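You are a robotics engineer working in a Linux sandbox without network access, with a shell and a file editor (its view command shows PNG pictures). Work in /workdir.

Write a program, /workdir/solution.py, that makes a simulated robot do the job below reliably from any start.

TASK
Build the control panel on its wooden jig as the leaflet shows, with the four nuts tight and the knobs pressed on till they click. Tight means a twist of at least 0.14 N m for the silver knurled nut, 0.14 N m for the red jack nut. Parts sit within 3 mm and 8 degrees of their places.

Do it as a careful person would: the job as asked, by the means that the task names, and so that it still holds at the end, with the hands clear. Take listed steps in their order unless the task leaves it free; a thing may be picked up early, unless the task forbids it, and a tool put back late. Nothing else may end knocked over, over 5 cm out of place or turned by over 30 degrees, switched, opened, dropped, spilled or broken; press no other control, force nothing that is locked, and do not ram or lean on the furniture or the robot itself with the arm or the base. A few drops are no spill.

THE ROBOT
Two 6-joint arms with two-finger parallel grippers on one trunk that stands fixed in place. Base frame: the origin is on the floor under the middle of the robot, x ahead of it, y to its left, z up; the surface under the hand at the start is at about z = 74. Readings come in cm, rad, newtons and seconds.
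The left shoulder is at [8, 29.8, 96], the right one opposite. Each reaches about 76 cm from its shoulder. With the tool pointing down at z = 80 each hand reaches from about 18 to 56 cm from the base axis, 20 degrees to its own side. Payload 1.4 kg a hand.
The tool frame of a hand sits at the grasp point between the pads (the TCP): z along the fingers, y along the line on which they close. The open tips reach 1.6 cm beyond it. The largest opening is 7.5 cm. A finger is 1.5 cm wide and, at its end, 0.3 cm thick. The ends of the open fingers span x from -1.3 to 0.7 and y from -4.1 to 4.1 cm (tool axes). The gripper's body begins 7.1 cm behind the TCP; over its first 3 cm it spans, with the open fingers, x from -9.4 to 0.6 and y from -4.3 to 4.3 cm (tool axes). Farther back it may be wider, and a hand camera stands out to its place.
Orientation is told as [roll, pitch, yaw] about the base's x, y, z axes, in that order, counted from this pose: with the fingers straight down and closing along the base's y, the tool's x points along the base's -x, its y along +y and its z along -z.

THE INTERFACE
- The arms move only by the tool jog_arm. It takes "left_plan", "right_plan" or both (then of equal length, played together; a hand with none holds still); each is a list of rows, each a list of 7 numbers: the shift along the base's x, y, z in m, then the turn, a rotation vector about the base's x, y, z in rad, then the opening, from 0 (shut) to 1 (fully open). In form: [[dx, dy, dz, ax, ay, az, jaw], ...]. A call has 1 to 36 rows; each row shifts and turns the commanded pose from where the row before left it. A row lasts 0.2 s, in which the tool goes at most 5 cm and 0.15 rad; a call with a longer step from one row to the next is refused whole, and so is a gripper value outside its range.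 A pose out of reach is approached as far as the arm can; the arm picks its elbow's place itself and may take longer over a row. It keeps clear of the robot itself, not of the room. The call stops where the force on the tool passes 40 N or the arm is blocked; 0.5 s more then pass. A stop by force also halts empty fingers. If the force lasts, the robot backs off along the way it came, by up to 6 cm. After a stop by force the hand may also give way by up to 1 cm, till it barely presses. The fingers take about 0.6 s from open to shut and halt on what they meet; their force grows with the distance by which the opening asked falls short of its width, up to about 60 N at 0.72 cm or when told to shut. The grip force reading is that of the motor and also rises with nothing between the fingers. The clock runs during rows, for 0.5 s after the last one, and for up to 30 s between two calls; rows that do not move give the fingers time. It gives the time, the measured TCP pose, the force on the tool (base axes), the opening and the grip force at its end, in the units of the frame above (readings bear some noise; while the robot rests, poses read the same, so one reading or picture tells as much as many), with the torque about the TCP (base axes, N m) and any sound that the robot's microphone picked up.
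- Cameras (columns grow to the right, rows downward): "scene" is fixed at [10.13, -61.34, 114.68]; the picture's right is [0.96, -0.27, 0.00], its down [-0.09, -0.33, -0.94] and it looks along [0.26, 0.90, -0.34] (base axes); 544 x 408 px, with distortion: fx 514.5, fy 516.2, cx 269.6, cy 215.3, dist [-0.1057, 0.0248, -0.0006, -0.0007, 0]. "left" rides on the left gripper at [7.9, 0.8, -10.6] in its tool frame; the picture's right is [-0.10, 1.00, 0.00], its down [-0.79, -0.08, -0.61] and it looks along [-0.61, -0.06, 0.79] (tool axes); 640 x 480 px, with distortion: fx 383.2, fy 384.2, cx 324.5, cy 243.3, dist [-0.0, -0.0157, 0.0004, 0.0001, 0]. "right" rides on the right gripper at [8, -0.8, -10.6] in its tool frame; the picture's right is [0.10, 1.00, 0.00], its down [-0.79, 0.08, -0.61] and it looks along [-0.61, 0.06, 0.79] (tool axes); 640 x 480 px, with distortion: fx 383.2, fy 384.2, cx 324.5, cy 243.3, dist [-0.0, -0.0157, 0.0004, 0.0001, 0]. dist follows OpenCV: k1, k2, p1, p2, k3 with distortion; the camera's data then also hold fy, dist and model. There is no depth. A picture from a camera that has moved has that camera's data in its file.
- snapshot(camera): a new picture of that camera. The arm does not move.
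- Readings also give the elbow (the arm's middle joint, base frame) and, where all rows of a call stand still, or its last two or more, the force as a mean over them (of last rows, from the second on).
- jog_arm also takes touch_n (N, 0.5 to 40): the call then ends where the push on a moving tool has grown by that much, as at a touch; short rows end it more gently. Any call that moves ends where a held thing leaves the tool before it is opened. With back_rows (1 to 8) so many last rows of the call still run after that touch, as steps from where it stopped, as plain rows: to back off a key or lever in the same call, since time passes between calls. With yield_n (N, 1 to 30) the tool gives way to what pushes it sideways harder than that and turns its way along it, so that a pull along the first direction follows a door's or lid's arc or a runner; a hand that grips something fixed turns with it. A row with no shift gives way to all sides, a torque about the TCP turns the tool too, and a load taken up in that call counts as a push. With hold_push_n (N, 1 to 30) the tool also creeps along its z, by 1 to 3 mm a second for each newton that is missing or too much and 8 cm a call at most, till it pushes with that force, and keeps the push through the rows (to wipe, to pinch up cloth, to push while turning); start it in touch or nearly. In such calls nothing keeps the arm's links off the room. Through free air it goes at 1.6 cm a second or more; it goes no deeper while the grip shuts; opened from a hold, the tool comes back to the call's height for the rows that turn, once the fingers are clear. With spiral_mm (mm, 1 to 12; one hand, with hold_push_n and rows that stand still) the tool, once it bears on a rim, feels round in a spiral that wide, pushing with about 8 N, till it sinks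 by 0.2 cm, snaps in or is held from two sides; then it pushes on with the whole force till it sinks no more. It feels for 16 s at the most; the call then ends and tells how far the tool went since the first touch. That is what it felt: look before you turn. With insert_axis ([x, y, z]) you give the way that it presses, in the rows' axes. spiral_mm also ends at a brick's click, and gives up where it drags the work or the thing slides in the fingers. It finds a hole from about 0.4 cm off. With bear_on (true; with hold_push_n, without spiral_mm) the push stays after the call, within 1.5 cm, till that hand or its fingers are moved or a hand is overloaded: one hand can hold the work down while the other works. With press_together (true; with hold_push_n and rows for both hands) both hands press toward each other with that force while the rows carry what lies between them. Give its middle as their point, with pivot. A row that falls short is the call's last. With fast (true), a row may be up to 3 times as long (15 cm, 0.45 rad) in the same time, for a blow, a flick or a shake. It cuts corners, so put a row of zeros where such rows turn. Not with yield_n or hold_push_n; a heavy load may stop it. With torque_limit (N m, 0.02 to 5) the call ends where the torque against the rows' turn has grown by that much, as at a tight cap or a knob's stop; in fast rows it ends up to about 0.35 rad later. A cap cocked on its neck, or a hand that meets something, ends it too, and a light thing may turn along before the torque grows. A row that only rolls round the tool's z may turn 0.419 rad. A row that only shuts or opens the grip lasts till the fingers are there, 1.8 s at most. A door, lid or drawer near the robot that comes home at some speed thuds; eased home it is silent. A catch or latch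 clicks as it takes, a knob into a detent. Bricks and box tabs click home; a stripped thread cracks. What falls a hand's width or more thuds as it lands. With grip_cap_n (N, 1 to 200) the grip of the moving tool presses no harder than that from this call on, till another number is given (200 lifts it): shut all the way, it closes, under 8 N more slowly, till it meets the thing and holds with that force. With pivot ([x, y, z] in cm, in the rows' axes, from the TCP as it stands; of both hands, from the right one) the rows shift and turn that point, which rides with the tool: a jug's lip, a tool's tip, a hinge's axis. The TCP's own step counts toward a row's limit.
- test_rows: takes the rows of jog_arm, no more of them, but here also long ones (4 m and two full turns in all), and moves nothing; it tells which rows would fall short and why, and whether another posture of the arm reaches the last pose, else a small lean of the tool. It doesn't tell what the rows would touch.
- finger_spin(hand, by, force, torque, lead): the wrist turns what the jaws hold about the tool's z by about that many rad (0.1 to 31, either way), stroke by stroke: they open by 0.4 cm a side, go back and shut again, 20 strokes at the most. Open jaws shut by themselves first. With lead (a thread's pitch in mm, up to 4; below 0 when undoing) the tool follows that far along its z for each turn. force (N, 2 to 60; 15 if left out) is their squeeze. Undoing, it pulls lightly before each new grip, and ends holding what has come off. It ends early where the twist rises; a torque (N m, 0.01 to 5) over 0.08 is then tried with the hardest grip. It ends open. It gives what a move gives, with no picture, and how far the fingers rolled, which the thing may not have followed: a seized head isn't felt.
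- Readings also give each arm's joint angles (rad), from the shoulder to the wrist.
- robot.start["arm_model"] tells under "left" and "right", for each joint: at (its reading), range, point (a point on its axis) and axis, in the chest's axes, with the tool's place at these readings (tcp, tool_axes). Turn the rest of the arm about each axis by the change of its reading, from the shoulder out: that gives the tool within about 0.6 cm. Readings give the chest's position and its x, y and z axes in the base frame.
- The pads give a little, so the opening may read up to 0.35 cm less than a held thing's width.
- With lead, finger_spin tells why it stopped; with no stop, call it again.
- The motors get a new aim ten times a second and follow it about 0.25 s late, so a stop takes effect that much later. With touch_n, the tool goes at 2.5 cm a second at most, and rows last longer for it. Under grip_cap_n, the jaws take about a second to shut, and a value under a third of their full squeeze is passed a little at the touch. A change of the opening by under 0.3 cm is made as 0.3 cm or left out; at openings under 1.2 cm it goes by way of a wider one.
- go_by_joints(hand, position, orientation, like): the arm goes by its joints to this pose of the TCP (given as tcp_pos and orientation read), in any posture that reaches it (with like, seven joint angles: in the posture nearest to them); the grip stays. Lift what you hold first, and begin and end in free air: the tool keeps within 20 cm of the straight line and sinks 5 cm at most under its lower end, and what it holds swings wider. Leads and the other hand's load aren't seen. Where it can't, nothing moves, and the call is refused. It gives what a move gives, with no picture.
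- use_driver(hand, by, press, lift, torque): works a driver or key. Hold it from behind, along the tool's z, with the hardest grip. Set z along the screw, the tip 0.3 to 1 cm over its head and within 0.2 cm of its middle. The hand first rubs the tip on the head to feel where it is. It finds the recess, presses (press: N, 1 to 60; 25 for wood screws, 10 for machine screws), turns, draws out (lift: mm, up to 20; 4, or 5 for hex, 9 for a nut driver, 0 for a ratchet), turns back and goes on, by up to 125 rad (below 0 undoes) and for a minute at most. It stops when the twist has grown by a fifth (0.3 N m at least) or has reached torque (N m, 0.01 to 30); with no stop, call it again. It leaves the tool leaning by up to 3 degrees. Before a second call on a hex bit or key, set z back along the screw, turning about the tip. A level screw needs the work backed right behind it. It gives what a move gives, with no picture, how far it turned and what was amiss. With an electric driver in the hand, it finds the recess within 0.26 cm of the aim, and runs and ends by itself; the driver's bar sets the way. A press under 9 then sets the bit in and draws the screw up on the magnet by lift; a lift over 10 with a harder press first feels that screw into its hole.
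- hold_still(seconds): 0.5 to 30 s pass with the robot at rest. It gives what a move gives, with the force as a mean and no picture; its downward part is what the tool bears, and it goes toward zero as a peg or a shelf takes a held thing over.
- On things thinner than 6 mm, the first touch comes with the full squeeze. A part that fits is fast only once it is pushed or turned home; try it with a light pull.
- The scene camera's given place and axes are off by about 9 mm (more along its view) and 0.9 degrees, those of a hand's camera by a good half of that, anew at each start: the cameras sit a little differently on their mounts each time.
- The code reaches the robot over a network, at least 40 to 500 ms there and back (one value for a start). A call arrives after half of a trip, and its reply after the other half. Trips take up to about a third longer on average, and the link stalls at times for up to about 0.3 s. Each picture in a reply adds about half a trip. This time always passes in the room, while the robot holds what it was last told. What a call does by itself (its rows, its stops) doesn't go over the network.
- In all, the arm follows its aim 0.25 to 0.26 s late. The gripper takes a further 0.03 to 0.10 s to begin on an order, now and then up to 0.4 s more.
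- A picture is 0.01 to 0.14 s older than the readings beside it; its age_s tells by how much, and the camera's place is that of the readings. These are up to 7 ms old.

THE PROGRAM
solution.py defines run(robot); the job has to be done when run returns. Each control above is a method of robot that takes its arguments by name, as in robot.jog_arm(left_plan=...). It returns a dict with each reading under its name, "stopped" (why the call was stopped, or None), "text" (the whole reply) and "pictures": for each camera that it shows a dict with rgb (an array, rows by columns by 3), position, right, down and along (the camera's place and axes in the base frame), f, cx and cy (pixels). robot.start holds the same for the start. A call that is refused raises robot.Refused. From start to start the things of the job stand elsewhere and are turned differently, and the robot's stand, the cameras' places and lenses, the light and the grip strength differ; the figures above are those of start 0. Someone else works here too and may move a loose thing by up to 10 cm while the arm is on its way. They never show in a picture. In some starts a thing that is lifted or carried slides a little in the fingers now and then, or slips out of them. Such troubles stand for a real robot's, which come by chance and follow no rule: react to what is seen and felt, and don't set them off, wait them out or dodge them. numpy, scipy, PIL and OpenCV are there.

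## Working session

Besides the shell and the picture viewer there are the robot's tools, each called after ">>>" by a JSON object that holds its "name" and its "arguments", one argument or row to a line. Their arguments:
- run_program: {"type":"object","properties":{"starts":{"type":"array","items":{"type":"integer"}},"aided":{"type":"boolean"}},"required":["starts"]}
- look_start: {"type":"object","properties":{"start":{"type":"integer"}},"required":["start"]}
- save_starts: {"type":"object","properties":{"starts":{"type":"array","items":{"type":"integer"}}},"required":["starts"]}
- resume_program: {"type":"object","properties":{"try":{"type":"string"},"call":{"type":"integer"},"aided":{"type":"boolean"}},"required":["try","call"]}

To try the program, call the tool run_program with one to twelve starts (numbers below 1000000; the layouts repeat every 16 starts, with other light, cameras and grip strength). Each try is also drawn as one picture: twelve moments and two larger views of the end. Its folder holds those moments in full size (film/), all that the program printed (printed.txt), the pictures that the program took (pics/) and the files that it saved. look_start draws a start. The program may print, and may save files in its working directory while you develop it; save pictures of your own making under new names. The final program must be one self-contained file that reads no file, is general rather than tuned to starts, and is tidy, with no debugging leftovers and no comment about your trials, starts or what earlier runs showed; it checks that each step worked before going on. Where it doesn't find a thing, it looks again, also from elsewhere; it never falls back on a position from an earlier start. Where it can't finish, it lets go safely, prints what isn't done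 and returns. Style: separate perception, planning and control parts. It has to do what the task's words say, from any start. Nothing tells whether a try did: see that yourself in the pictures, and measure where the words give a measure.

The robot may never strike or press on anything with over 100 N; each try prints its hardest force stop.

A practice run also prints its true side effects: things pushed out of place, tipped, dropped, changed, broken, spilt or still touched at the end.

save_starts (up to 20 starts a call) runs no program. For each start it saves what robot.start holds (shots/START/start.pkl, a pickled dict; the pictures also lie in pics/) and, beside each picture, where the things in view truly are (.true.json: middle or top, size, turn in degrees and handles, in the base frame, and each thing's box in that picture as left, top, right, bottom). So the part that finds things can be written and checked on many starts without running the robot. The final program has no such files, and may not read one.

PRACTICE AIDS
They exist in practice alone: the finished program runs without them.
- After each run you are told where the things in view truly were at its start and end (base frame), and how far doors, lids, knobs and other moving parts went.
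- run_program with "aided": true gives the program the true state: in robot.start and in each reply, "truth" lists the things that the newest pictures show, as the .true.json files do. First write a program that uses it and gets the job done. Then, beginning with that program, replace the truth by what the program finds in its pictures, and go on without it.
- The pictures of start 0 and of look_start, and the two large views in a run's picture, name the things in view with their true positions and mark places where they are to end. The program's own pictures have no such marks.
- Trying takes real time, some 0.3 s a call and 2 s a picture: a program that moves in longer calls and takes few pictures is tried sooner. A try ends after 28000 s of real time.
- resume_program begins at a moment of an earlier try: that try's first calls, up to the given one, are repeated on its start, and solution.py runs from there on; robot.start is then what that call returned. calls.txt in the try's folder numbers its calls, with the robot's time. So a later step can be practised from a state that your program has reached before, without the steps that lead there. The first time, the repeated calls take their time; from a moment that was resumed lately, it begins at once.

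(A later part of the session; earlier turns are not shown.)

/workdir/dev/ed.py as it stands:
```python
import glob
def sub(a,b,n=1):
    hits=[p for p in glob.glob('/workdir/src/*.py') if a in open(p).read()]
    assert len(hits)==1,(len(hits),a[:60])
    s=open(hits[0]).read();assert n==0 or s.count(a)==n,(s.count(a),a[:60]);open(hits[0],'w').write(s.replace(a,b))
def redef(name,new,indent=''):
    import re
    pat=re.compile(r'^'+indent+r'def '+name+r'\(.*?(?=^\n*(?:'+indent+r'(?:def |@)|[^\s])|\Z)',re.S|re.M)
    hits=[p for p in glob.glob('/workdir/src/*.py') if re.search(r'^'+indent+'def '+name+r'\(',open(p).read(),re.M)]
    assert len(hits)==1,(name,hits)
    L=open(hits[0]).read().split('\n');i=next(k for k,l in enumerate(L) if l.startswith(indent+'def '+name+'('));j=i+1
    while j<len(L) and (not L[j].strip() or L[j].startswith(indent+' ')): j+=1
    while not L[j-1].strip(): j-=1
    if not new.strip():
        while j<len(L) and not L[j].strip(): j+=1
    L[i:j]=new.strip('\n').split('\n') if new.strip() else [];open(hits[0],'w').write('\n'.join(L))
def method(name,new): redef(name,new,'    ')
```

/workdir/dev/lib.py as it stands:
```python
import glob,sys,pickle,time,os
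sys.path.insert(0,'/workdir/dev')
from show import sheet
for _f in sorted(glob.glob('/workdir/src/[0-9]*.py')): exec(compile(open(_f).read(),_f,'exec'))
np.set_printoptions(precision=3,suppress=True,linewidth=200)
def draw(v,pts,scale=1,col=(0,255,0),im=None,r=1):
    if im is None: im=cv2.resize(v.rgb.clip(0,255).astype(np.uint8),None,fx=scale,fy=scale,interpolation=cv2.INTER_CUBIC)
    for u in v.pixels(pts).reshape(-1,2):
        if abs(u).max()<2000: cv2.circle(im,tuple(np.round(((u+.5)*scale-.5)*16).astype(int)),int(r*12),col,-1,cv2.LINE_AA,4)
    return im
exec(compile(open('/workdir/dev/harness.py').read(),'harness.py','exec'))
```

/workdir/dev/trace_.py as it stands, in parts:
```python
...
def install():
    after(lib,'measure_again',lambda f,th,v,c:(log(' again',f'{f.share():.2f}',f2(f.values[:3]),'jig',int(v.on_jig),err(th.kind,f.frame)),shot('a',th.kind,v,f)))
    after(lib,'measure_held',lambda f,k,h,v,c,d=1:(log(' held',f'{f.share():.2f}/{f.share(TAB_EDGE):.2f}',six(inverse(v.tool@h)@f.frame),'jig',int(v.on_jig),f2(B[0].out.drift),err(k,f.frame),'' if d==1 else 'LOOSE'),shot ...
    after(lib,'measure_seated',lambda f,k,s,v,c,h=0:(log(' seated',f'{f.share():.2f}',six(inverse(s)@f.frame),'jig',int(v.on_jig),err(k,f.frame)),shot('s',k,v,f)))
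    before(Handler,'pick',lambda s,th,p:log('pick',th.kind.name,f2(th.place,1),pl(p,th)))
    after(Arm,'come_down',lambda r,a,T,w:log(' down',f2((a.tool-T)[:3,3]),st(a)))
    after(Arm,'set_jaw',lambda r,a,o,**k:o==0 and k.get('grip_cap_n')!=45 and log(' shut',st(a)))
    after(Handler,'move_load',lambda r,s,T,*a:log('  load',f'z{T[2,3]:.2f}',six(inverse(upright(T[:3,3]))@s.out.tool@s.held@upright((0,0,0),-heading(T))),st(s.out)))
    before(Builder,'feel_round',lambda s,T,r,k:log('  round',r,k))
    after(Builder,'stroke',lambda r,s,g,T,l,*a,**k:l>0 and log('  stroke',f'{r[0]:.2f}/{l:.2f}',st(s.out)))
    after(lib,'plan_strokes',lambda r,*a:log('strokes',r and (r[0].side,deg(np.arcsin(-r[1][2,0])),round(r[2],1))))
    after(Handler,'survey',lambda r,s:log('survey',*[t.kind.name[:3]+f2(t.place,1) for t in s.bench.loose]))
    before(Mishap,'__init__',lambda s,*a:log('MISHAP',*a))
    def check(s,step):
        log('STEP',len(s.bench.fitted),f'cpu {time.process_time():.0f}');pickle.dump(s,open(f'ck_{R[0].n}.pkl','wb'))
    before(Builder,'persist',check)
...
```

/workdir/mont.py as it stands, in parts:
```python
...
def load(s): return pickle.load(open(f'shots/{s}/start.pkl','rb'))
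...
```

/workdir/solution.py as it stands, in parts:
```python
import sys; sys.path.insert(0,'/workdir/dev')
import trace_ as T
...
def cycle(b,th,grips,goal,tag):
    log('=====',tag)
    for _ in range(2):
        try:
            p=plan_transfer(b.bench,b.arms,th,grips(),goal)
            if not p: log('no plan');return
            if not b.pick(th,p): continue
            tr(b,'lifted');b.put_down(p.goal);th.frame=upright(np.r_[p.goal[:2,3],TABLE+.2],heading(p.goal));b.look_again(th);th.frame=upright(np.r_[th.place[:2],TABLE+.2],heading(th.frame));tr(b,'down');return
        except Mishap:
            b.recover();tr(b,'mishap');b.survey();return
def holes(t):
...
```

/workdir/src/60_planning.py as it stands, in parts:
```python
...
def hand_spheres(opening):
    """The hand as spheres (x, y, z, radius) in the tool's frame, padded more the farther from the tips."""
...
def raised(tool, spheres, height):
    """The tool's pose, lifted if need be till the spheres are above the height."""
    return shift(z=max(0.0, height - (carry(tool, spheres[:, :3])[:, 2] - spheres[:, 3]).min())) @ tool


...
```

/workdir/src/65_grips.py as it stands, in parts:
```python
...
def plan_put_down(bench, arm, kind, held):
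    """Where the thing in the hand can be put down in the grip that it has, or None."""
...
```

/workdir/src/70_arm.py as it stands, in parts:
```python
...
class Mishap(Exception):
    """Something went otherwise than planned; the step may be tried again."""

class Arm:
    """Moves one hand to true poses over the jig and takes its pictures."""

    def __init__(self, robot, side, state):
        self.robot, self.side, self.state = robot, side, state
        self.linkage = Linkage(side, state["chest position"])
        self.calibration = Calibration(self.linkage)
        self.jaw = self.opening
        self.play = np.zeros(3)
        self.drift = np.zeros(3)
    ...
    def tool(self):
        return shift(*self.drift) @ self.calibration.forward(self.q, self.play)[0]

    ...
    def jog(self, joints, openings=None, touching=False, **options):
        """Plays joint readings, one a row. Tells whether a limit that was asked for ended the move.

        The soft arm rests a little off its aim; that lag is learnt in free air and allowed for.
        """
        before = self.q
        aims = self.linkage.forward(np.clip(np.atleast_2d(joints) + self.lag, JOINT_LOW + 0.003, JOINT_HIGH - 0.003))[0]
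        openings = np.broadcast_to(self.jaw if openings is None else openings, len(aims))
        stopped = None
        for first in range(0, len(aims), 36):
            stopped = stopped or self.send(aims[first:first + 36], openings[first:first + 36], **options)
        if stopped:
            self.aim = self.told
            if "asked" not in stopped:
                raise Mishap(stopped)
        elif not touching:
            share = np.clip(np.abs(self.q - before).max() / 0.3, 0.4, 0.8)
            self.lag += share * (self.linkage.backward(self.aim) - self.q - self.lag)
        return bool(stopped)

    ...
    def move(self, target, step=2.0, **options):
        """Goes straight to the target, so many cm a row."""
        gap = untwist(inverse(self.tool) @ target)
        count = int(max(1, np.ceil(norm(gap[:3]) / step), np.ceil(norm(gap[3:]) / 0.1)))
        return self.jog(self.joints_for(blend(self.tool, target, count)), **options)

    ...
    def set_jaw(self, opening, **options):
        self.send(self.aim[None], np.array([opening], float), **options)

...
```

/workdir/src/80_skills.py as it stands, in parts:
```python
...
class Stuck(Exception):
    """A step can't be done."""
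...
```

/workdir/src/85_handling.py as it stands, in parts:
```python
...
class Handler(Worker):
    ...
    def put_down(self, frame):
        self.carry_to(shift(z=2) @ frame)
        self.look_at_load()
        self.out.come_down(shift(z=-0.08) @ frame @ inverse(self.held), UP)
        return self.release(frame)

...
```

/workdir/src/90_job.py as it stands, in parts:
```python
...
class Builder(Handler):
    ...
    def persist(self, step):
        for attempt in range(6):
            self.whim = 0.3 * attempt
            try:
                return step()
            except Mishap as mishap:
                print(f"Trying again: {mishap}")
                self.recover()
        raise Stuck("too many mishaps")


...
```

```bash
cd /workdir; cat > /tmp/e.py <<'E'
import sys;sys.path.insert(0,'/workdir/dev')
from ed import *
sub('''class Arm:
''','''class Dropped(Mishap):
    """The thing in the hand has slipped out."""


class Arm:
''')
sub('''                raise Mishap(stopped)''','''                raise (Dropped if "left the tool" in stopped else Mishap)(stopped)''')
method('recover','''
    def recover(self, mishap):
        """Lifts the hand clear and puts down what it holds. After a drop, nothing on the table is sure."""
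        arm = self.out
        if self.load and (isinstance(mishap, Dropped) or arm.opening < 0.5):
            arm.set_jaw(self.wide)
            self.load, self.bench.loose = None, []
        arm.move(raised(arm.tool, hand_spheres(arm.opening), SHAFT_TOP + 1.2 if arm.tool[2, 3] > 0.5 else TRAVEL_HEIGHT), step=1.0)
        if self.load:
            frame = plan_put_down(self.bench, arm, self.load.kind, self.held)
            if frame is None:
                raise Stuck(f"there is no room to put the {self.load.kind.name} down")
            self.put_down(frame)
''')
sub('self.recover()','self.recover(mishap)')
E
python /tmp/e.py; sed -i 's/except Mishap:/except Mishap as e:/; s/b.recover()/b.recover(e)/' solution.py; sed -i "s/log('survey',\*\[t.kind.name\[:3\]+f2(t.place,1) for t in s.bench.loose\])/log('survey',*[t.kind.name[:3]+f2(t.place[:2],0) for t in s.bench.loose])/" dev/trace_.py
```

```text
(no output)
```

>>> {"name": "resume_program", "arguments": {
  "try": "019_start3",
  "call": 177,
  "aided": true
}}

```text
start 3: the program ran to its end; ended at 506 s after 71 calls; force stops 0; side effects: none; picture: runs/021_start3/film.png
truly, at the start (base frame, cm): large volume potentiometer middle [52.7, 6.1, 75.8], turned 16.0 degrees; large volume potentiometer middle [33.6, 7.1, 75.8], turned -55.0 degrees; blue tone potentiometer middle [58.9, -7.8, 75.8], turned 53.0 degrees; black jack socket middle [47.4, -23.5, 75.0], turned -172.0 degrees; tapered control panel middle [35.9, -14.7, 74.7], turned -85.0 degrees; silver knurled nut middle [28.7, 0.8, 74.4], turned -7.0 degrees; silver knurled nut middle [27.8, -22.6, 74.4], turned 11.0 degrees; silver knurled nut middle [52.3, -6.4, 74.4], turned -44.0 degrees; red jack nut middle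 [33.8, -1.7, 74.4], turned -20.0 degrees; black skirted knob middle [51.3, -1.2, 74.9], turned -22.0 degrees; black skirted knob middle [28.1, -27.9, 74.9], turned -126.0 degrees; black skirted knob middle [47.7, -30.2, 74.9], turned -158.0 degrees; steel pole piece middle [37.0, -38.0, 75.8], turned -90.0 degrees; steel pole piece middle [41.0, -38.0, 75.8], turned -90.0 degrees; steel pole piece middle [45.0, -38.0, 75.8], turned -90.0 degrees; steel pole piece middle [37.0, -42.0, 75.8], turned -90.0 degrees
truly, at the end (base frame, cm): large volume potentiometer middle [43.3, -7.9, 77.7], turned -90.0 degrees; large volume potentiometer middle [43.5, -3.5, 77.7], turned -90.0 degrees; blue tone potentiometer middle [43.5, -12.2, 77.7], turned -90.0 degrees; black jack socket middle [43.3, -16.6, 76.9], turned -91.0 degrees; tapered control panel middle [42.1, 5.9, 74.1], turned 0.0 degrees; silver knurled nut middle [28.7, 0.8, 74.4], turned -7.0 degrees; silver knurled nut middle [27.8, -22.6, 74.4], turned 11.0 degrees; silver knurled nut middle [52.3, -6.4, 74.4], turned -44.0 degrees; red jack nut middle [33.8, -1.7, 74.4], turned -20.0 degrees; black skirted knob middle [51.3, -1.2, 74.9], turned -22.0 degrees; black skirted knob middle [28.1, -27.9, 74.9], turned -126.0 degrees; steel pole piece middle [37.0, -42.0, 75.8], turned -90.0 degrees; steel pole piece middle [37.0, -38.0, 75.8], turned -90.0 degrees; steel pole piece middle [41.0, -42.0, 75.8], turned -90.0 degrees; steel pole piece middle [41.0, -38.0, 75.8], turned -90.0 degrees; green pickup base middle [31.3, -55.5, 76.2], turned -90.0 degrees
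```

```bash
cd /workdir; cut -c1-130 runs/021*/log.txt | grep -v -E "survey|STOP" | tail -n +7
```

```text
[184] MISHAP stopped in row 3 (right hand): the held thing left the tool; the commanded pose is now the measured one
[187] TRUE mishap ([36.3, -14.5, 74.1], -87.0, 0)
[212] ===== flat
[212] no plan
[212] ===== flat
[212] no plan
[212] ===== flat
[212] no plan
[212] ===== hole35
[212] no plan
[212] ===== hole20
[212] pick plate (-6.8 -4.5 -2.3) right cost 0.9 yaw 3 tilt 19 out(0.0 0.0 4.5)
[215]  again 0.85 (0.01 -0.02 0.02) jig 1 err(0.0 -0.1 0.0)0
[217]  down (-0.03 -0.03 0.02) F(0 1 2) M0.03 o4.10
[218]  shut F(-0 -0 2) M-0.01 o3.29
[220]  held 0.79/0.00 (-0.05 -0.00 -0.06)(-0 0 0) jig 1 (-0.00 -0.01 0.00) err(0.0 -0.0 -0.0)0 
[221] TRUE lifted ([36.1, -14.6, 78.4], -87.0, 0)
[223]  held 0.79/0.00 (0.02 -0.01 -0.02)(0 0 -0) jig 0 (0.00 0.00 0.00) err(-0.0 0.1 0.0)1 
[225]  down (-0.00 0.01 0.10) F(-1 -0 2) M-0.01 o3.29
[228]  again 0.81 (0.10 0.05 0.07) jig 0 err(-0.0 0.1 0.1)0
[229] TRUE down ([42.1, 6.0, 74.1], 0.0, 0)
[229] ===== hole-24
[229] pick plate (-1.0 16.1 -2.3) left cost 2.2 yaw 90 tilt -24 out(0.0 0.0 4.5)
[232]  again 0.96 (0.03 -0.12 -0.09) jig 0 err(0.1 0.1 -0.1)-0
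[236]  down (-0.01 -0.02 0.08) F(-0 -0 0) M-0.04 o4.27
[237]  shut F(-0 0 1) M-0.02 o3.29
[239]  held 0.92/0.00 (0.12 0.00 0.02)(-0 -0 0) jig 0 (0.00 0.00 0.00) err(-0.0 0.1 -0.1)-0 
[240] TRUE lifted ([42.1, 6.1, 78.4], 0.0, 0)
[242]  held 0.93/0.00 (-0.00 0.00 0.01)(-0 -0 -0) jig 0 (0.00 0.00 0.00) err(0.0 0.1 -0.1)-0 
[244]  down (0.02 -0.00 0.00) F(-2 1 2) M0.03 o3.29
[247]  again 0.94 (-0.02 -0.04 -0.05) jig 0 err(0.0 0.1 -0.1)0
[248] TRUE down ([42.1, 5.9, 74.1], 0.0, 0)
```

```bash
cd /workdir; ls; wc -l src/*; cat solution.py; cat dev/trace_.py; cat dev/ed.py
```

```text
bev0.py
crop.py
dev
kin0.py
kin1.py
mm.py
mont.py
pics
runs
sh.py
shots
solution.py
src
start0
tr.py
v
  141 src/10_geometry.py
  135 src/20_arm_model.py
  120 src/30_things.py
  282 src/40_views.py
   59 src/45_parts.py
  207 src/50_search.py
  127 src/60_planning.py
  187 src/65_grips.py
  147 src/70_arm.py
   98 src/80_skills.py
  135 src/85_handling.py
  181 src/90_job.py
 1819 total
import sys; sys.path.insert(0,'/workdir/dev')
import trace_ as T
from lib import *
from trace_ import log,f2,six,st
def spots(b,th):
    F=np.array([upright((x,y,TABLE+.2),a) for x in range(-15,13) for y in range(-16,17,2) for a in np.radians([0,30,-30,60,-60,90])])
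    r=b.bench.room(F,thing_spheres(PLATE,shift(z=.1)),[th],3.0);X=carry(inverse(b.bench.shelf.frame),F[:,:3,3])[:,0]
    c=-r+.05*abs(X-40)+.3*abs(F[:,1,0]);k=c.argmin();log('spot',F[k,:3,3],r[k]);return F[k]
def tr(b,tag):
    v=b.out.look(b.covers());t=[x for x in T.R[0].truth if 'panel' in x['name']];log('TRUE',tag,t and (t[0]['centre'],t[0].get('yaw'),t[0].get('tilt')));sv(f'x{T.R[0].n}',v,scale=1)
def cycle(b,th,grips,goal,tag):
    log('=====',tag)
    for _ in range(2):
        try:
            p=plan_transfer(b.bench,b.arms,th,grips(),goal)
            if not p: log('no plan');return
            if not b.pick(th,p): continue
            tr(b,'lifted');b.put_down(p.goal);th.frame=upright(np.r_[p.goal[:2,3],TABLE+.2],heading(p.goal));b.look_again(th);th.frame=upright(np.r_[th.place[:2],TABLE+.2],heading(th.frame));tr(b,'down');return
        except Mishap as e:
            b.recover(e);tr(b,'mishap');b.survey();return
def holes(t):
    g=[]
    for yaw in(0,np.pi):
        a=hand_turn(yaw,np.radians(t));g.append(pose(a,np.array([0,0,-.2])-a@[FINGER_FRONT if t>0 else -.516,0,TIP]))
    return Grips(np.array([g]),np.zeros(2),4.13)
def run(robot):
    b=T.start(robot,'/workdir/runs/019_start3/ck_177.pkl');P=lambda:[t for t in b.bench.loose if t.kind is PLATE][0]
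    th=P();S=spots(b,th);tiltonly=inverse(upright(th.place*[1,1,0],heading(th.frame)))@th.frame
    cycle(b,th,lambda:replace(edge_grips(th.frame),opening=4.3,least_room=0),upright(S[:3,3]*[1,1,0],heading(S))@tiltonly,'leaning')
    for i in range(3):
        th=P();cycle(b,th,lambda:edge_grips(th.frame),S,'flat')
    for t in(35,20,-24):
        th=P();cycle(b,th,lambda:holes(t),S,f'hole{t}')
# development only: wraps the program with a log (log.txt), pictures of fits and checkpoints
from lib import *
import lib,functools,traceback
LOG=[None];R=[None];B=[None]
def log(*a):
    if LOG[0] is None: LOG[0]=open('log.txt','a',buffering=1)
    print(f'[{R[0].n}]',*a,file=LOG[0])
def f2(x,n=2): return '('+' '.join(f'{v:.{n}f}' for v in np.ravel(x))+')'
def six(T): d=untwist(T);return f2(d[:3])+f2(np.degrees(d[3:]),0)
class Spy2(Spy):
    def __getattr__(s,name):
        if name.startswith('__'): raise AttributeError(name)
        f=getattr(s.r,name)
        def call(**k):
            x=f(**k);s.n+=1
            if x.get('truth') is not None: s.truth=x['truth']
            if x.get('stopped'): log('STOP',x['stopped'][:110])
            extra=[l for l in x.get('text','').split('\n') if l and not re.match(r'(left|right|time|chest|truth|stopped)',l)]
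            if extra and name!='snapshot': log('TEXT',' | '.join(extra)[:200])
            return x
        return call
def true_near(kind,place):
    if not R[0].truth: return ''
    T=[t for t in truth_things(R[0].truth,jig_of(layout())) if t.kind is kind]
    if not T: return ''
    t=min(T,key=lambda t:norm(t.place-place));return t
def err(kind,frame):
    t=true_near(kind,frame[:3,3])
    return '' if not t else 'err'+f2(frame[:3,3]-t.place,1)+(f'{deg(wrap(heading(frame)-heading(t.frame))):.0f}' if kind.has_tab or kind is PLATE else '')
def shot(tag,kind,view,fit):
    p=carry(fit.frame,part_edges(kind,fit.frame,view.eye[:3,3]).points);n=f'{R[0].n:04}{tag}'
    c=np.clip(view.pixels(fit.frame[None,:3,3]+[0,0,.7])[0],(110,90),(530,390)).astype(int)
    t=true_near(kind,fit.frame[:3,3]);pickle.dump(dict(view=pack(view),kind=kind,frame=fit.frame,true=t and t.frame,held=B[0].held,covers=B[0].covers()),open(n+'.pkl','wb'))
    if kind is PLATE: sv(n,view,p,scale=1)
    else: sv(n,view,p,crop=(c[0]-105,c[1]-80,c[0]+105,c[1]+80),scale=3)
def after(cls,name,fn):
    old=getattr(cls,name)
    def new(*a,**k):
        r=old(*a,**k);fn(r,*a,**k);return r
    setattr(cls,name,new)
def before(cls,name,fn):
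    old=getattr(cls,name)
    def new(*a,**k):
        fn(*a,**k);return old(*a,**k)
    setattr(cls,name,new)
def st(a): return f'F{f2(a.force,0)} M{a.reading("wrist_torque")[2]:.2f} o{a.opening:.2f}'
def pl(p,th):
    T=th.frame@p.grip;return f"{p.arm.side} cost {p.cost:.1f} yaw {deg(np.arctan2(-T[0,1],T[1,1])):.0f} tilt {np.degrees(np.arcsin(-T[2,0])):.0f} out{f2(p.way_out,1)}"
def install():
    after(lib,'measure_again',lambda f,th,v,c:(log(' again',f'{f.share():.2f}',f2(f.values[:3]),'jig',int(v.on_jig),err(th.kind,f.frame)),shot('a',th.kind,v,f)))
    after(lib,'measure_held',lambda f,k,h,v,c,d=1:(log(' held',f'{f.share():.2f}/{f.share(TAB_EDGE):.2f}',six(inverse(v.tool@h)@f.frame),'jig',int(v.on_jig),f2(B[0].out.drift),err(k,f.frame),'' if d==1 else 'LOOSE'),shot('h',k,v,f)))
    after(lib,'measure_seated',lambda f,k,s,v,c,h=0:(log(' seated',f'{f.share():.2f}',six(inverse(s)@f.frame),'jig',int(v.on_jig),err(k,f.frame)),shot('s',k,v,f)))
    before(Handler,'pick',lambda s,th,p:log('pick',th.kind.name,f2(th.place,1),pl(p,th)))
    after(Arm,'come_down',lambda r,a,T,w:log(' down',f2((a.tool-T)[:3,3]),st(a)))
    after(Arm,'set_jaw',lambda r,a,o,**k:o==0 and k.get('grip_cap_n')!=45 and log(' shut',st(a)))
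    after(Handler,'move_load',lambda r,s,T,*a:log('  load',f'z{T[2,3]:.2f}',six(inverse(upright(T[:3,3]))@s.out.tool@s.held@upright((0,0,0),-heading(T))),st(s.out)))
    before(Builder,'feel_round',lambda s,T,r,k:log('  round',r,k))
    after(Builder,'stroke',lambda r,s,g,T,l,*a,**k:l>0 and log('  stroke',f'{r[0]:.2f}/{l:.2f}',st(s.out)))
    after(lib,'plan_strokes',lambda r,*a:log('strokes',r and (r[0].side,deg(np.arcsin(-r[1][2,0])),round(r[2],1))))
    after(Handler,'survey',lambda r,s:log('survey',*[t.kind.name[:3]+f2(t.place[:2],0) for t in s.bench.loose]))
    before(Mishap,'__init__',lambda s,*a:log('MISHAP',*a))
    def check(s,step):
        log('STEP',len(s.bench.fitted),f'cpu {time.process_time():.0f}');pickle.dump(s,open(f'ck_{R[0].n}.pkl','wb'))
    before(Builder,'persist',check)
def start(robot,ck=None):
    R[0]=Spy2(robot);install()
    if ck:
        b=pickle.load(open(ck,'rb'));R[0].n=int(re.search(r'ck_(\d+)',ck).group(1))
        for a in b.arms: a.robot=R[0]
    else: b=Builder(R[0])
    B[0]=b;return b
def main(robot,ck=None,upto=12):
    b=start(robot,ck);undone=list(b.steps())[len(b.bench.fitted):upto]
    try:
        if not ck: b.get_ready()
        while undone: b.persist(undone[0][1]);undone.pop(0)
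        pickle.dump(b,open(f'ck_{R[0].n}.pkl','wb'));print('done',R[0].n);b.park()
    except Exception as e: print('FAILED',undone[0][0] if undone else '',repr(e));log(traceback.format_exc())
import glob
def sub(a,b,n=1):
    hits=[p for p in glob.glob('/workdir/src/*.py') if a in open(p).read()]
    assert len(hits)==1,(len(hits),a[:60])
    s=open(hits[0]).read();assert n==0 or s.count(a)==n,(s.count(a),a[:60]);open(hits[0],'w').write(s.replace(a,b))
def redef(name,new,indent=''):
    import re
    pat=re.compile(r'^'+indent+r'def '+name+r'\(.*?(?=^\n*(?:'+indent+r'(?:def |@)|[^\s])|\Z)',re.S|re.M)
    hits=[p for p in glob.glob('/workdir/src/*.py') if re.search(r'^'+indent+'def '+name+r'\(',open(p).read(),re.M)]
    assert len(hits)==1,(name,hits)
    L=open(hits[0]).read().split('\n');i=next(k for k,l in enumerate(L) if l.startswith(indent+'def '+name+'('));j=i+1
    while j<len(L) and (not L[j].strip() or L[j].startswith(indent+' ')): j+=1
    while not L[j-1].strip(): j-=1
    if not new.strip():
        while j<len(L) and not L[j].strip(): j+=1
    L[i:j]=new.strip('\n').split('\n') if new.strip() else [];open(hits[0],'w').write('\n'.join(L))
def method(name,new): redef(name,new,'    ')
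```

```bash
cd /workdir/src; cat 10_geometry.py 20_arm_model.py 30_things.py
```

```text
"""Builds the guitar control panel on its jig: parts, plate, nuts, knobs.

Lengths are in cm and angles in rad. All places are told in the jig's frame: the origin is the
middle of the jig's top, x points away from the robot, y to its left and z up. Each arm is
calibrated against the jig from its own camera, so readings are never trusted on their own.
"""
from dataclasses import dataclass, field, replace
from functools import cached_property, partial
from itertools import islice, product

import cv2
import numpy as np
from scipy.spatial.transform import Rotation

# ======================================================================================
# Geometry
# ======================================================================================

UP = np.array([0.0, 0.0, 1.0])


def turn(vector):
    return cv2.Rodrigues(np.asarray(vector, float))[0]


def turn_about(axis, angle):
    """Rotations about the x, y or z axis (0, 1, 2) for an array of angles."""
    angle = np.asarray(angle, float)
    a, b = (axis + 1) % 3, (axis + 2) % 3
    out = np.zeros(angle.shape + (3, 3))
    out[..., axis, axis] = 1
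    out[..., a, a] = out[..., b, b] = np.cos(angle)
    out[..., b, a] = np.sin(angle)
    out[..., a, b] = -np.sin(angle)
    return out


def pose(rotation=np.eye(3), place=(0, 0, 0)):
    rotation, place = np.asarray(rotation, float), np.asarray(place, float)
    out = np.zeros(np.broadcast_shapes(rotation.shape[:-2], place.shape[:-1]) + (4, 4))
    out[..., :3, :3], out[..., :3, 3], out[..., 3, 3] = rotation, place, 1
    return out


def shift(x=0.0, y=0.0, z=0.0):
    return pose(place=(x, y, z))


def upright(place, yaw=0.0):
    return pose(turn_about(2, yaw), place)


def inverse(frame):
    return np.linalg.inv(frame)


def carry(frame, points):
    return np.asarray(points) @ frame[:3, :3].T + frame[:3, 3]


def twist(six):
    return pose(turn(six[3:6]), six[:3])


def untwist(frame):
    return np.concatenate([frame[..., :3, 3], Rotation.from_matrix(frame[..., :3, :3]).as_rotvec()], -1)


def heading(frame):
    return np.arctan2(frame[1, 0], frame[0, 0])


def lean(frame):
    return np.arccos(np.clip(frame[2, 2], -1, 1))


def wrap(angle):
    return (angle + np.pi) % (2 * np.pi) - np.pi


def norm(vector):
    return np.linalg.norm(vector, axis=-1)


def unit(vector):
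    return vector / np.maximum(norm(vector), 1e-9)[..., None]


def hand_turn(yaw, tilt=0.0):
    """The tool pointing down, turned by yaw, its fingers tilted away from the camera's side."""
    return turn_about(2, yaw) @ turn_about(1, np.pi - np.asarray(tilt))


def blend(start, end, count):
    """Poses along the straight way from start (left out) to end."""
    part = np.arange(1, count + 1)[:, None] / count
    swing = Rotation.from_matrix(end[:3, :3] @ start[:3, :3].T).as_rotvec()
    return pose(Rotation.from_rotvec(part * swing).as_matrix() @ start[:3, :3],
                start[:3, 3] + part * (end[:3, 3] - start[:3, 3]))


def arc(middle, radius, first=0.0, last=2 * np.pi, z=0.0):
    angle = np.linspace(first, last, 49)
    rx, ry = np.broadcast_to(radius, 2)
    return np.c_[middle[0] + rx * np.cos(angle), middle[1] + ry * np.sin(angle), np.full(49, z)]


def along(corners, count):
    """Evenly spread points on a polyline, and its directions there."""
    corners = np.array(corners, float)
    corners = np.pad(corners, ((0, 0), (0, 3 - corners.shape[1])))
    run = np.r_[0, np.cumsum(norm(np.diff(corners, axis=0)))]
    where = (np.arange(count) + 0.5) / count * run[-1]

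    def at(way):
        return np.stack([np.interp(way, run, column) for column in corners.T], -1)

    return at(where), unit(at(where + 0.01) - at(where - 0.01))


def least_squares(misfit, guess, mean, information, weights=None, outlier=None, rounds=2):
    """Gauss-Newton with a Gaussian prior; misfits beyond `outlier` lose their weight."""
    values = np.array(guess, float)
    for _ in range(rounds):
        now = misfit(values)
        slope = np.stack([(misfit(values + step) - now) / 1e-5 for step in 1e-5 * np.eye(len(values))], 1)
        base = np.ones(len(now)) if weights is None else weights
        change = np.zeros(len(values))
        for _ in range(4 if outlier else 1):
            weight = base / (1 + ((now + slope @ change) / outlier) ** 2) ** 2 if outlier else base
            total = slope.T @ (slope * weight[:, None]) + information
            change = -np.linalg.solve(total, slope.T @ (weight * now) + information @ (values - mean))
        values = values + change
    return values, total


def spread(*sigmas):
    """The information matrix of independent errors."""
    return np.diag(np.hstack(sigmas).astype(float) ** -2)


# ======================================================================================
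# The arm's model
# ======================================================================================

JOINTS = [0, 1, 3, 4, 5, 6]
JOINT_LOW = np.array([-2.583, -1.536, 0.035, -1.536, 0.035, -2.059])
JOINT_HIGH = np.array([3.019, 2.059, 3.054, 1.536, 3.107, 2.059])
UPPER_ARM, FOREARM, FOREARM_KINK, WRIST_LINK = 26.4, 25.224, 0.2402, 7.4
HUB_TO_TCP = np.array([4.4, 0.0, 16.63])
FULL_OPENING = 7.5
TIP = 1.6
FINGER_FRONT = 0.6
FINGER_BACK = [(-0.516, 1.6), (-1.753, 0.236), (-2.889, -1.5), (-4.286, -3.5), (-6.6, -7.1)]  # x, z
FINGER_THICKNESS = [(0.265, 1.6), (0.743, -1.108), (1.192, -2.2), (1.731, -3.5), (3.4, -7.1)]  # y, z


def finger_section(z):
    """How far the finger reaches back (x) and how thick it is, at a z of the tool."""
    back, thick = np.array(FINGER_BACK)[::-1], np.array(FINGER_THICKNESS)[::-1]
    return np.interp(z, back[:, 1], back[:, 0]), np.interp(z, thick[:, 1], thick[:, 0])


class Linkage:
    """Closed-form kinematics of one arm in the robot's base frame."""

    def __init__(self, side, chest):
        self.sense = -1 if side == "left" else 1
        self.root = np.array(chest) + [6, -30 * self.sense, 0]
        swing = (-0.4958, -0.5472, 1.6008) if side == "left" else (-0.5332, -0.4831, 1.4148)
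        self.mount = pose(turn(swing), (7.95, -0.78 * self.sense, -10.63 if side == "left" else -10.77))

    def forward(self, q, stretch=(0, 0)):
        """The tool's pose, and the places of shoulder, elbow, wrist and hub."""
        pitch = np.cumsum(q[..., 1:4], -1) - [0, FOREARM_KINK, 0]
        links = np.array([UPPER_ARM + stretch[0], FOREARM + stretch[1], WRIST_LINK])
        steps = np.stack([links * np.sin(pitch), 0 * pitch, links * np.cos(pitch)], -1)
        steps = np.concatenate([np.broadcast_to([2.0, 0, 0], steps[..., :1, :].shape), steps], -2)
        slew = turn_about(2, self.sense * q[..., 0])
        places = self.root + np.cumsum(steps, -2) @ np.swapaxes(slew, -1, -2)
        axes = (slew @ turn_about(1, pitch[..., 2]) @ turn_about(0, self.sense * (q[..., 4] - np.pi / 2))
                @ turn_about(2, self.sense * q[..., 5]))
        return pose(axes, places[..., 3, :] + axes @ HUB_TO_TCP), places

    def backward(self, tool, stretch=(0, 0), least_bend=0.0):
        """Joint angles for tool poses; out of reach, the elbow keeps its least bend."""
        hub = tool[..., :3, 3] - tool[..., :3, :3] @ HUB_TO_TCP - self.root
        slew = np.arctan2(hub[..., 1], hub[..., 0])
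        axes = turn_about(2, -slew) @ tool[..., :3, :3]
        pitch = np.arctan2(axes[..., 0, 2], axes[..., 2, 2]) % (2 * np.pi)
        out = np.hypot(hub[..., 0], hub[..., 1]) - 2 - WRIST_LINK * np.sin(pitch)
        high = hub[..., 2] - WRIST_LINK * np.cos(pitch)
        upper, fore = UPPER_ARM + stretch[0], FOREARM + stretch[1]
        bend = np.arccos(np.clip((out ** 2 + high ** 2 - upper ** 2 - fore ** 2) / (2 * upper * fore), -1, 1))
        bend = np.maximum(bend, least_bend)
        shoulder = np.arctan2(out, high) - np.arctan2(fore * np.sin(bend), upper + fore * np.cos(bend))
        elbow = bend + FOREARM_KINK
        return np.stack([self.sense * slew, shoulder, elbow, pitch - shoulder - elbow,
                         np.pi / 2 - self.sense * np.arcsin(np.clip(axes[..., 1, 2], -1, 1)),
                         self.sense * np.arctan2(axes[..., 1, 0], axes[..., 1, 1])], -1)

    def levers(self, q):
        """Roughly how hard the arm's weight pulls on the four joints that bear it."""
        tool, places = self.forward(q * [0, 1, 1, 1, 1, 1])
        hand = tool[..., :3, 3] + tool[..., :3, :3] @ [-3.0, 0, -10]
        return np.stack([places[..., 2, 0] - 40, places[..., 2, 0] - places[..., 1, 0] - 20,
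                         hand[..., 0] - places[..., 2, 0], hand[..., 1] - places[..., 3, 1]], -1) / 20


class Calibration:
    """Where one arm truly is over the jig, learnt from its camera's sightings of the jig."""

    STAND, OFFSET, MOUNT, SAG, STRETCH, PLAY = (slice(0, 6), slice(6, 12), slice(12, 18),
                                                slice(18, 22), slice(22, 24), slice(24, 27))
    LOOSE_JOINTS = [0, 4, 5]

    def __init__(self, linkage):
        self.linkage = linkage
        self.mean = np.zeros(27)
        self.mean[:3] = 40, 0, 76.5
        self.information = spread(30, 30, 0.5, 0.015, 0.015, 0.2, 0.015, 0.02, 0.02, 0.07, 0.07, 0.07,
                                  [0.4] * 3, [0.006] * 3, [0.006] * 4, [0.25] * 2, [0.0015] * 3)
        self.values = self.mean.copy()
        self.sightings = []

    @property
    def stand(self):
        """The robot's base frame."""
        return inverse(twist(self.values[self.STAND]))

    @property
    def mount(self):
        return twist(self.values[self.MOUNT]) @ self.linkage.mount

    def set_mount(self, values, information):
        self.mean[self.MOUNT] = self.values[self.MOUNT] = values
        self.information[self.MOUNT, self.MOUNT] = information

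    def errors(self, q, play, values):
        error = np.broadcast_to(values[self.OFFSET], q.shape).copy()
        error[..., 1:5] += values[self.SAG] * self.linkage.levers(q)
        error[..., self.LOOSE_JOINTS] += values[self.PLAY] * play
        return error

    def forward(self, q, play=0.0, values=None):
        values = self.values if values is None else values
        tool, places = self.linkage.forward(q + self.errors(q, play, values), values[self.STRETCH])
        stand = inverse(twist(values[self.STAND]))
        return stand @ tool, carry(stand, places)

    def backward(self, tool, play=0.0):
        true = self.linkage.backward(twist(self.values[self.STAND]) @ tool, self.values[self.STRETCH], 0.2)
        return true - self.errors(true - self.values[self.OFFSET], play, self.values)

    def slack(self, q):
        """How far joint readings are from the nearest limit, the stretched elbow included."""
        room = np.minimum(q - JOINT_LOW, JOINT_HIGH - q).min(-1)
        straight = FOREARM_KINK + max(0.0, -self.values[self.OFFSET][2])
        return np.minimum(room, (q[..., 2] - straight - 0.3) / 2)

    def learn(self, q, play, eye, covariance):
        """Takes in a camera pose over the jig; the covariance is that of the tool's pose."""
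        steadiness = np.diag(np.r_[[0.03] * 3, [0.0012] * 3] ** 2)
        self.sightings.append((q, play, eye, np.linalg.inv(np.linalg.cholesky(covariance + steadiness))))
        q, play, eyes, whiten = (np.array(column) for column in zip(*self.sightings[-80:]))

        def misfit(values):
            seen = eyes @ inverse(twist(values[self.MOUNT]) @ self.linkage.mount)
            gap = untwist(inverse(self.forward(q, play, values)[0]) @ seen)
            return (whiten @ gap[..., None]).ravel()

        first = len(q) < 8
        self.values, _ = least_squares(misfit, self.values, self.mean, self.information,
                                       outlier=None if first else 6.0, rounds=4 if first else 1)


# ======================================================================================
# The things of the job
# ======================================================================================

TABLE = -2.5
JIG_HALF = np.array([3.9, 10.0])
JIG_CORNER = 0.52
POCKET_DEPTH, SHAFT_TOP = 0.6, 3.0
POCKETS = np.array([[0.896, y, -POCKET_DEPTH] for y in (6.6, 2.2, -2.2, -6.6)])
POCKET_RADII = (1.266, 1.266, 1.266, 1.068)
SLOT_HALF_WIDTH, SLOT_LENGTH = 0.875, 2.46
LABEL_X = -2.796
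VOL_STROKES = [[(-1.255, 0.382), (-1.017, -0.304)], [(-0.863, -0.292), (-0.623, 0.393)],
               arc((0.05, 0), (0.383, 0.412))[:, :2], [(0.763, 0.39), (0.763, -0.27)],
               [(0.88, -0.389), (1.32, -0.389)]]
TONE_STROKES = [[(-1.39, 0.286), (-0.88, 0.286)], [(-1.12, 0.18), (-1.12, -0.29)],
                arc((-0.419, 0), (0.292, 0.317))[:, :2], [(0.128, 0.1), (0.128, -0.29)],
                [(0.608, 0.29), (0.608, -0.1)], [(0.91, 0.24), (0.91, -0.24)],
                [(0.98, 0.296), (1.32, 0.296)], [(0.98, 0), (1.32, 0)], [(0.98, -0.303), (1.32, -0.303)]]
OUT_STROKES = [arc((-0.886, 0.01), (0.382, 0.411))[:, :2], [(-0.166, 0.39), (-0.166, -0.1)],
               [(0.46, -0.1), (0.46, 0.39)], [(0.68, 0.396), (1.39, 0.396)], [(1.057, 0.24), (1.057, -0.39)]]
LABELS = [VOL_STROKES, VOL_STROKES, TONE_STROKES, OUT_STROKES]


@dataclass(frozen=True)
class Solid:
    """An upright prism: a box of half sizes `half` about `middle`, rounded off by `radius`."""
    radius: float
    low: float
    high: float
    half: tuple = (0.0, 0.0)
    middle: tuple = (0.0, 0.0)
    taper: float = 0.0

    def beside(self, points):
        offset = points[..., :2] - self.middle
        beyond = np.abs(offset) - self.half
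        outside = norm(np.maximum(beyond, 0)) + np.minimum(beyond.max(-1), 0)
        return outside - self.radius - self.taper * np.clip(offset[..., 1], -self.half[1], self.half[1])

    def distance(self, points):
        beside = self.beside(points)
        above = np.maximum(points[..., 2] - self.high, self.low - points[..., 2])
        return np.hypot(np.maximum(beside, 0), np.maximum(above, 0)) + np.minimum(np.maximum(beside, above), 0)

    def blocks(self, points, eye, margin):
        """Whether the sight lines from the eye to the points pass through."""
        rise = np.maximum(eye[2] - points[:, 2], 0.01)
        enter, leave = (np.clip((z - points[:, 2]) / rise, 0, 1) for z in (self.low, self.high))
        part = enter[:, None] + (leave - enter)[:, None] * np.linspace(0.03, 1, 12)
        spots = points[:, None] + part[..., None] * (eye - points)[:, None]
        return (self.beside(spots) < margin).any(1) & (points[:, 2] < self.high - 0.01)


@dataclass(frozen=True, eq=False)
class Kind:
    """A kind of thing. Round ones stand on their origin, with a tab toward -x if they have one."""
    name: str
    solids: tuple
    rings: tuple = ()
    radius: float = 0.0
    height: float = 0.0
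    has_tab: bool = False

    @property
    def width(self):
        """What the fingers take between them."""
        return 2 * self.radius

    @cached_property
    def extent(self):
        """How far it reaches from its origin."""
        return max(np.hypot(norm(np.abs(solid.middle) + solid.half) + solid.radius, max(solid.high, -solid.low))
                   for solid in self.solids)


TAB = (Solid(0, 0.1, 0.31, (0.6, 0.8), (-1.45, 0)), Solid(0, 0.3, 0.43, (0.35, 0.7), (-2.0, 0)))
POT = dict(solids=(Solid(1.2, 0, 1.4), Solid(0.435, 1.4, 2.0), Solid(0.3, 2.0, 3.55)) + TAB,
           rings=((1.2, 0.1), (1.2, 1.4), (0.435, 1.4), (0.435, 2.0), (0.21, 3.6)), radius=1.2, height=3.6, has_tab=True)
VOLUME = Kind("volume potentiometer", **POT)
TONE = Kind("tone potentiometer", **POT)
JACK = Kind("jack socket", (Solid(0.99, 0, 1.4), Solid(0.465, 1.4, 2.1)) + TAB,
            ((0.99, 0.1), (0.99, 1.4), (0.465, 1.4), (0.465, 2.1), (0.272, 2.1)), 0.99, 2.1, True)
SILVER_NUT = Kind("silver nut", (Solid(0.85, 0, 0.8),), ((0.85, 0), (0.85, 0.8), (0.467, 0.8)), 0.85, 0.8)
RED_NUT = Kind("red nut", (Solid(1.05, 0, 0.8),), ((1.05, 0), (1.05, 0.8), (0.463, 0.8)), 1.05, 0.8)
KNOB = Kind("knob", (Solid(1.34, 0, 0.2), Solid(0.96, 0.45, 1.8)), ((1.346, 0), (0.711, 1.89)), 0.96, 1.9)
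PLATE_HOLES = np.array([[0.0, y, 0.0] for y in (6.6, 2.2, -2.2, -6.6)])
PLATE_THICKNESS = 0.2
PLATE = Kind("plate", (Solid(1.78, -PLATE_THICKNESS, 0, (0, 7.1), (0, -0.31), 0.0423),), radius=1.9)
JIG = Kind("jig", (Solid(JIG_CORNER, TABLE, 0, tuple(JIG_HALF - JIG_CORNER)),))
REST = Kind("plate rest", tuple(Solid(0, TABLE, TABLE + 1.0, (2.4, 0.4), (-11.2, y)) for y in (4.5, -4.5))
            + (Solid(0, TABLE, TABLE + 0.4, (0.8, 5.6), (-11.2, 0)),))
REST_TOP = np.array([-11.2, 0, TABLE + 1.0])


@dataclass(eq=False)
class Thing:
    kind: Kind
    frame: np.ndarray = field(default_factory=lambda: np.eye(4))

    @property
    def place(self):
        return self.frame[:3, 3]

    def distance(self, points):
        local = carry(inverse(self.frame), points)
        return np.min([solid.distance(local) for solid in self.kind.solids], 0)


def hidden(points, eye, things, margin=0.0):
    """Which points the things hide from the eye."""
    covered = np.zeros(len(points), bool)
    for thing in things:
        back = inverse(thing.frame)
        local, local_eye = carry(back, points), carry(back, eye)
        for solid in thing.kind.solids:
            covered |= solid.blocks(local, local_eye, margin)
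    return covered
```

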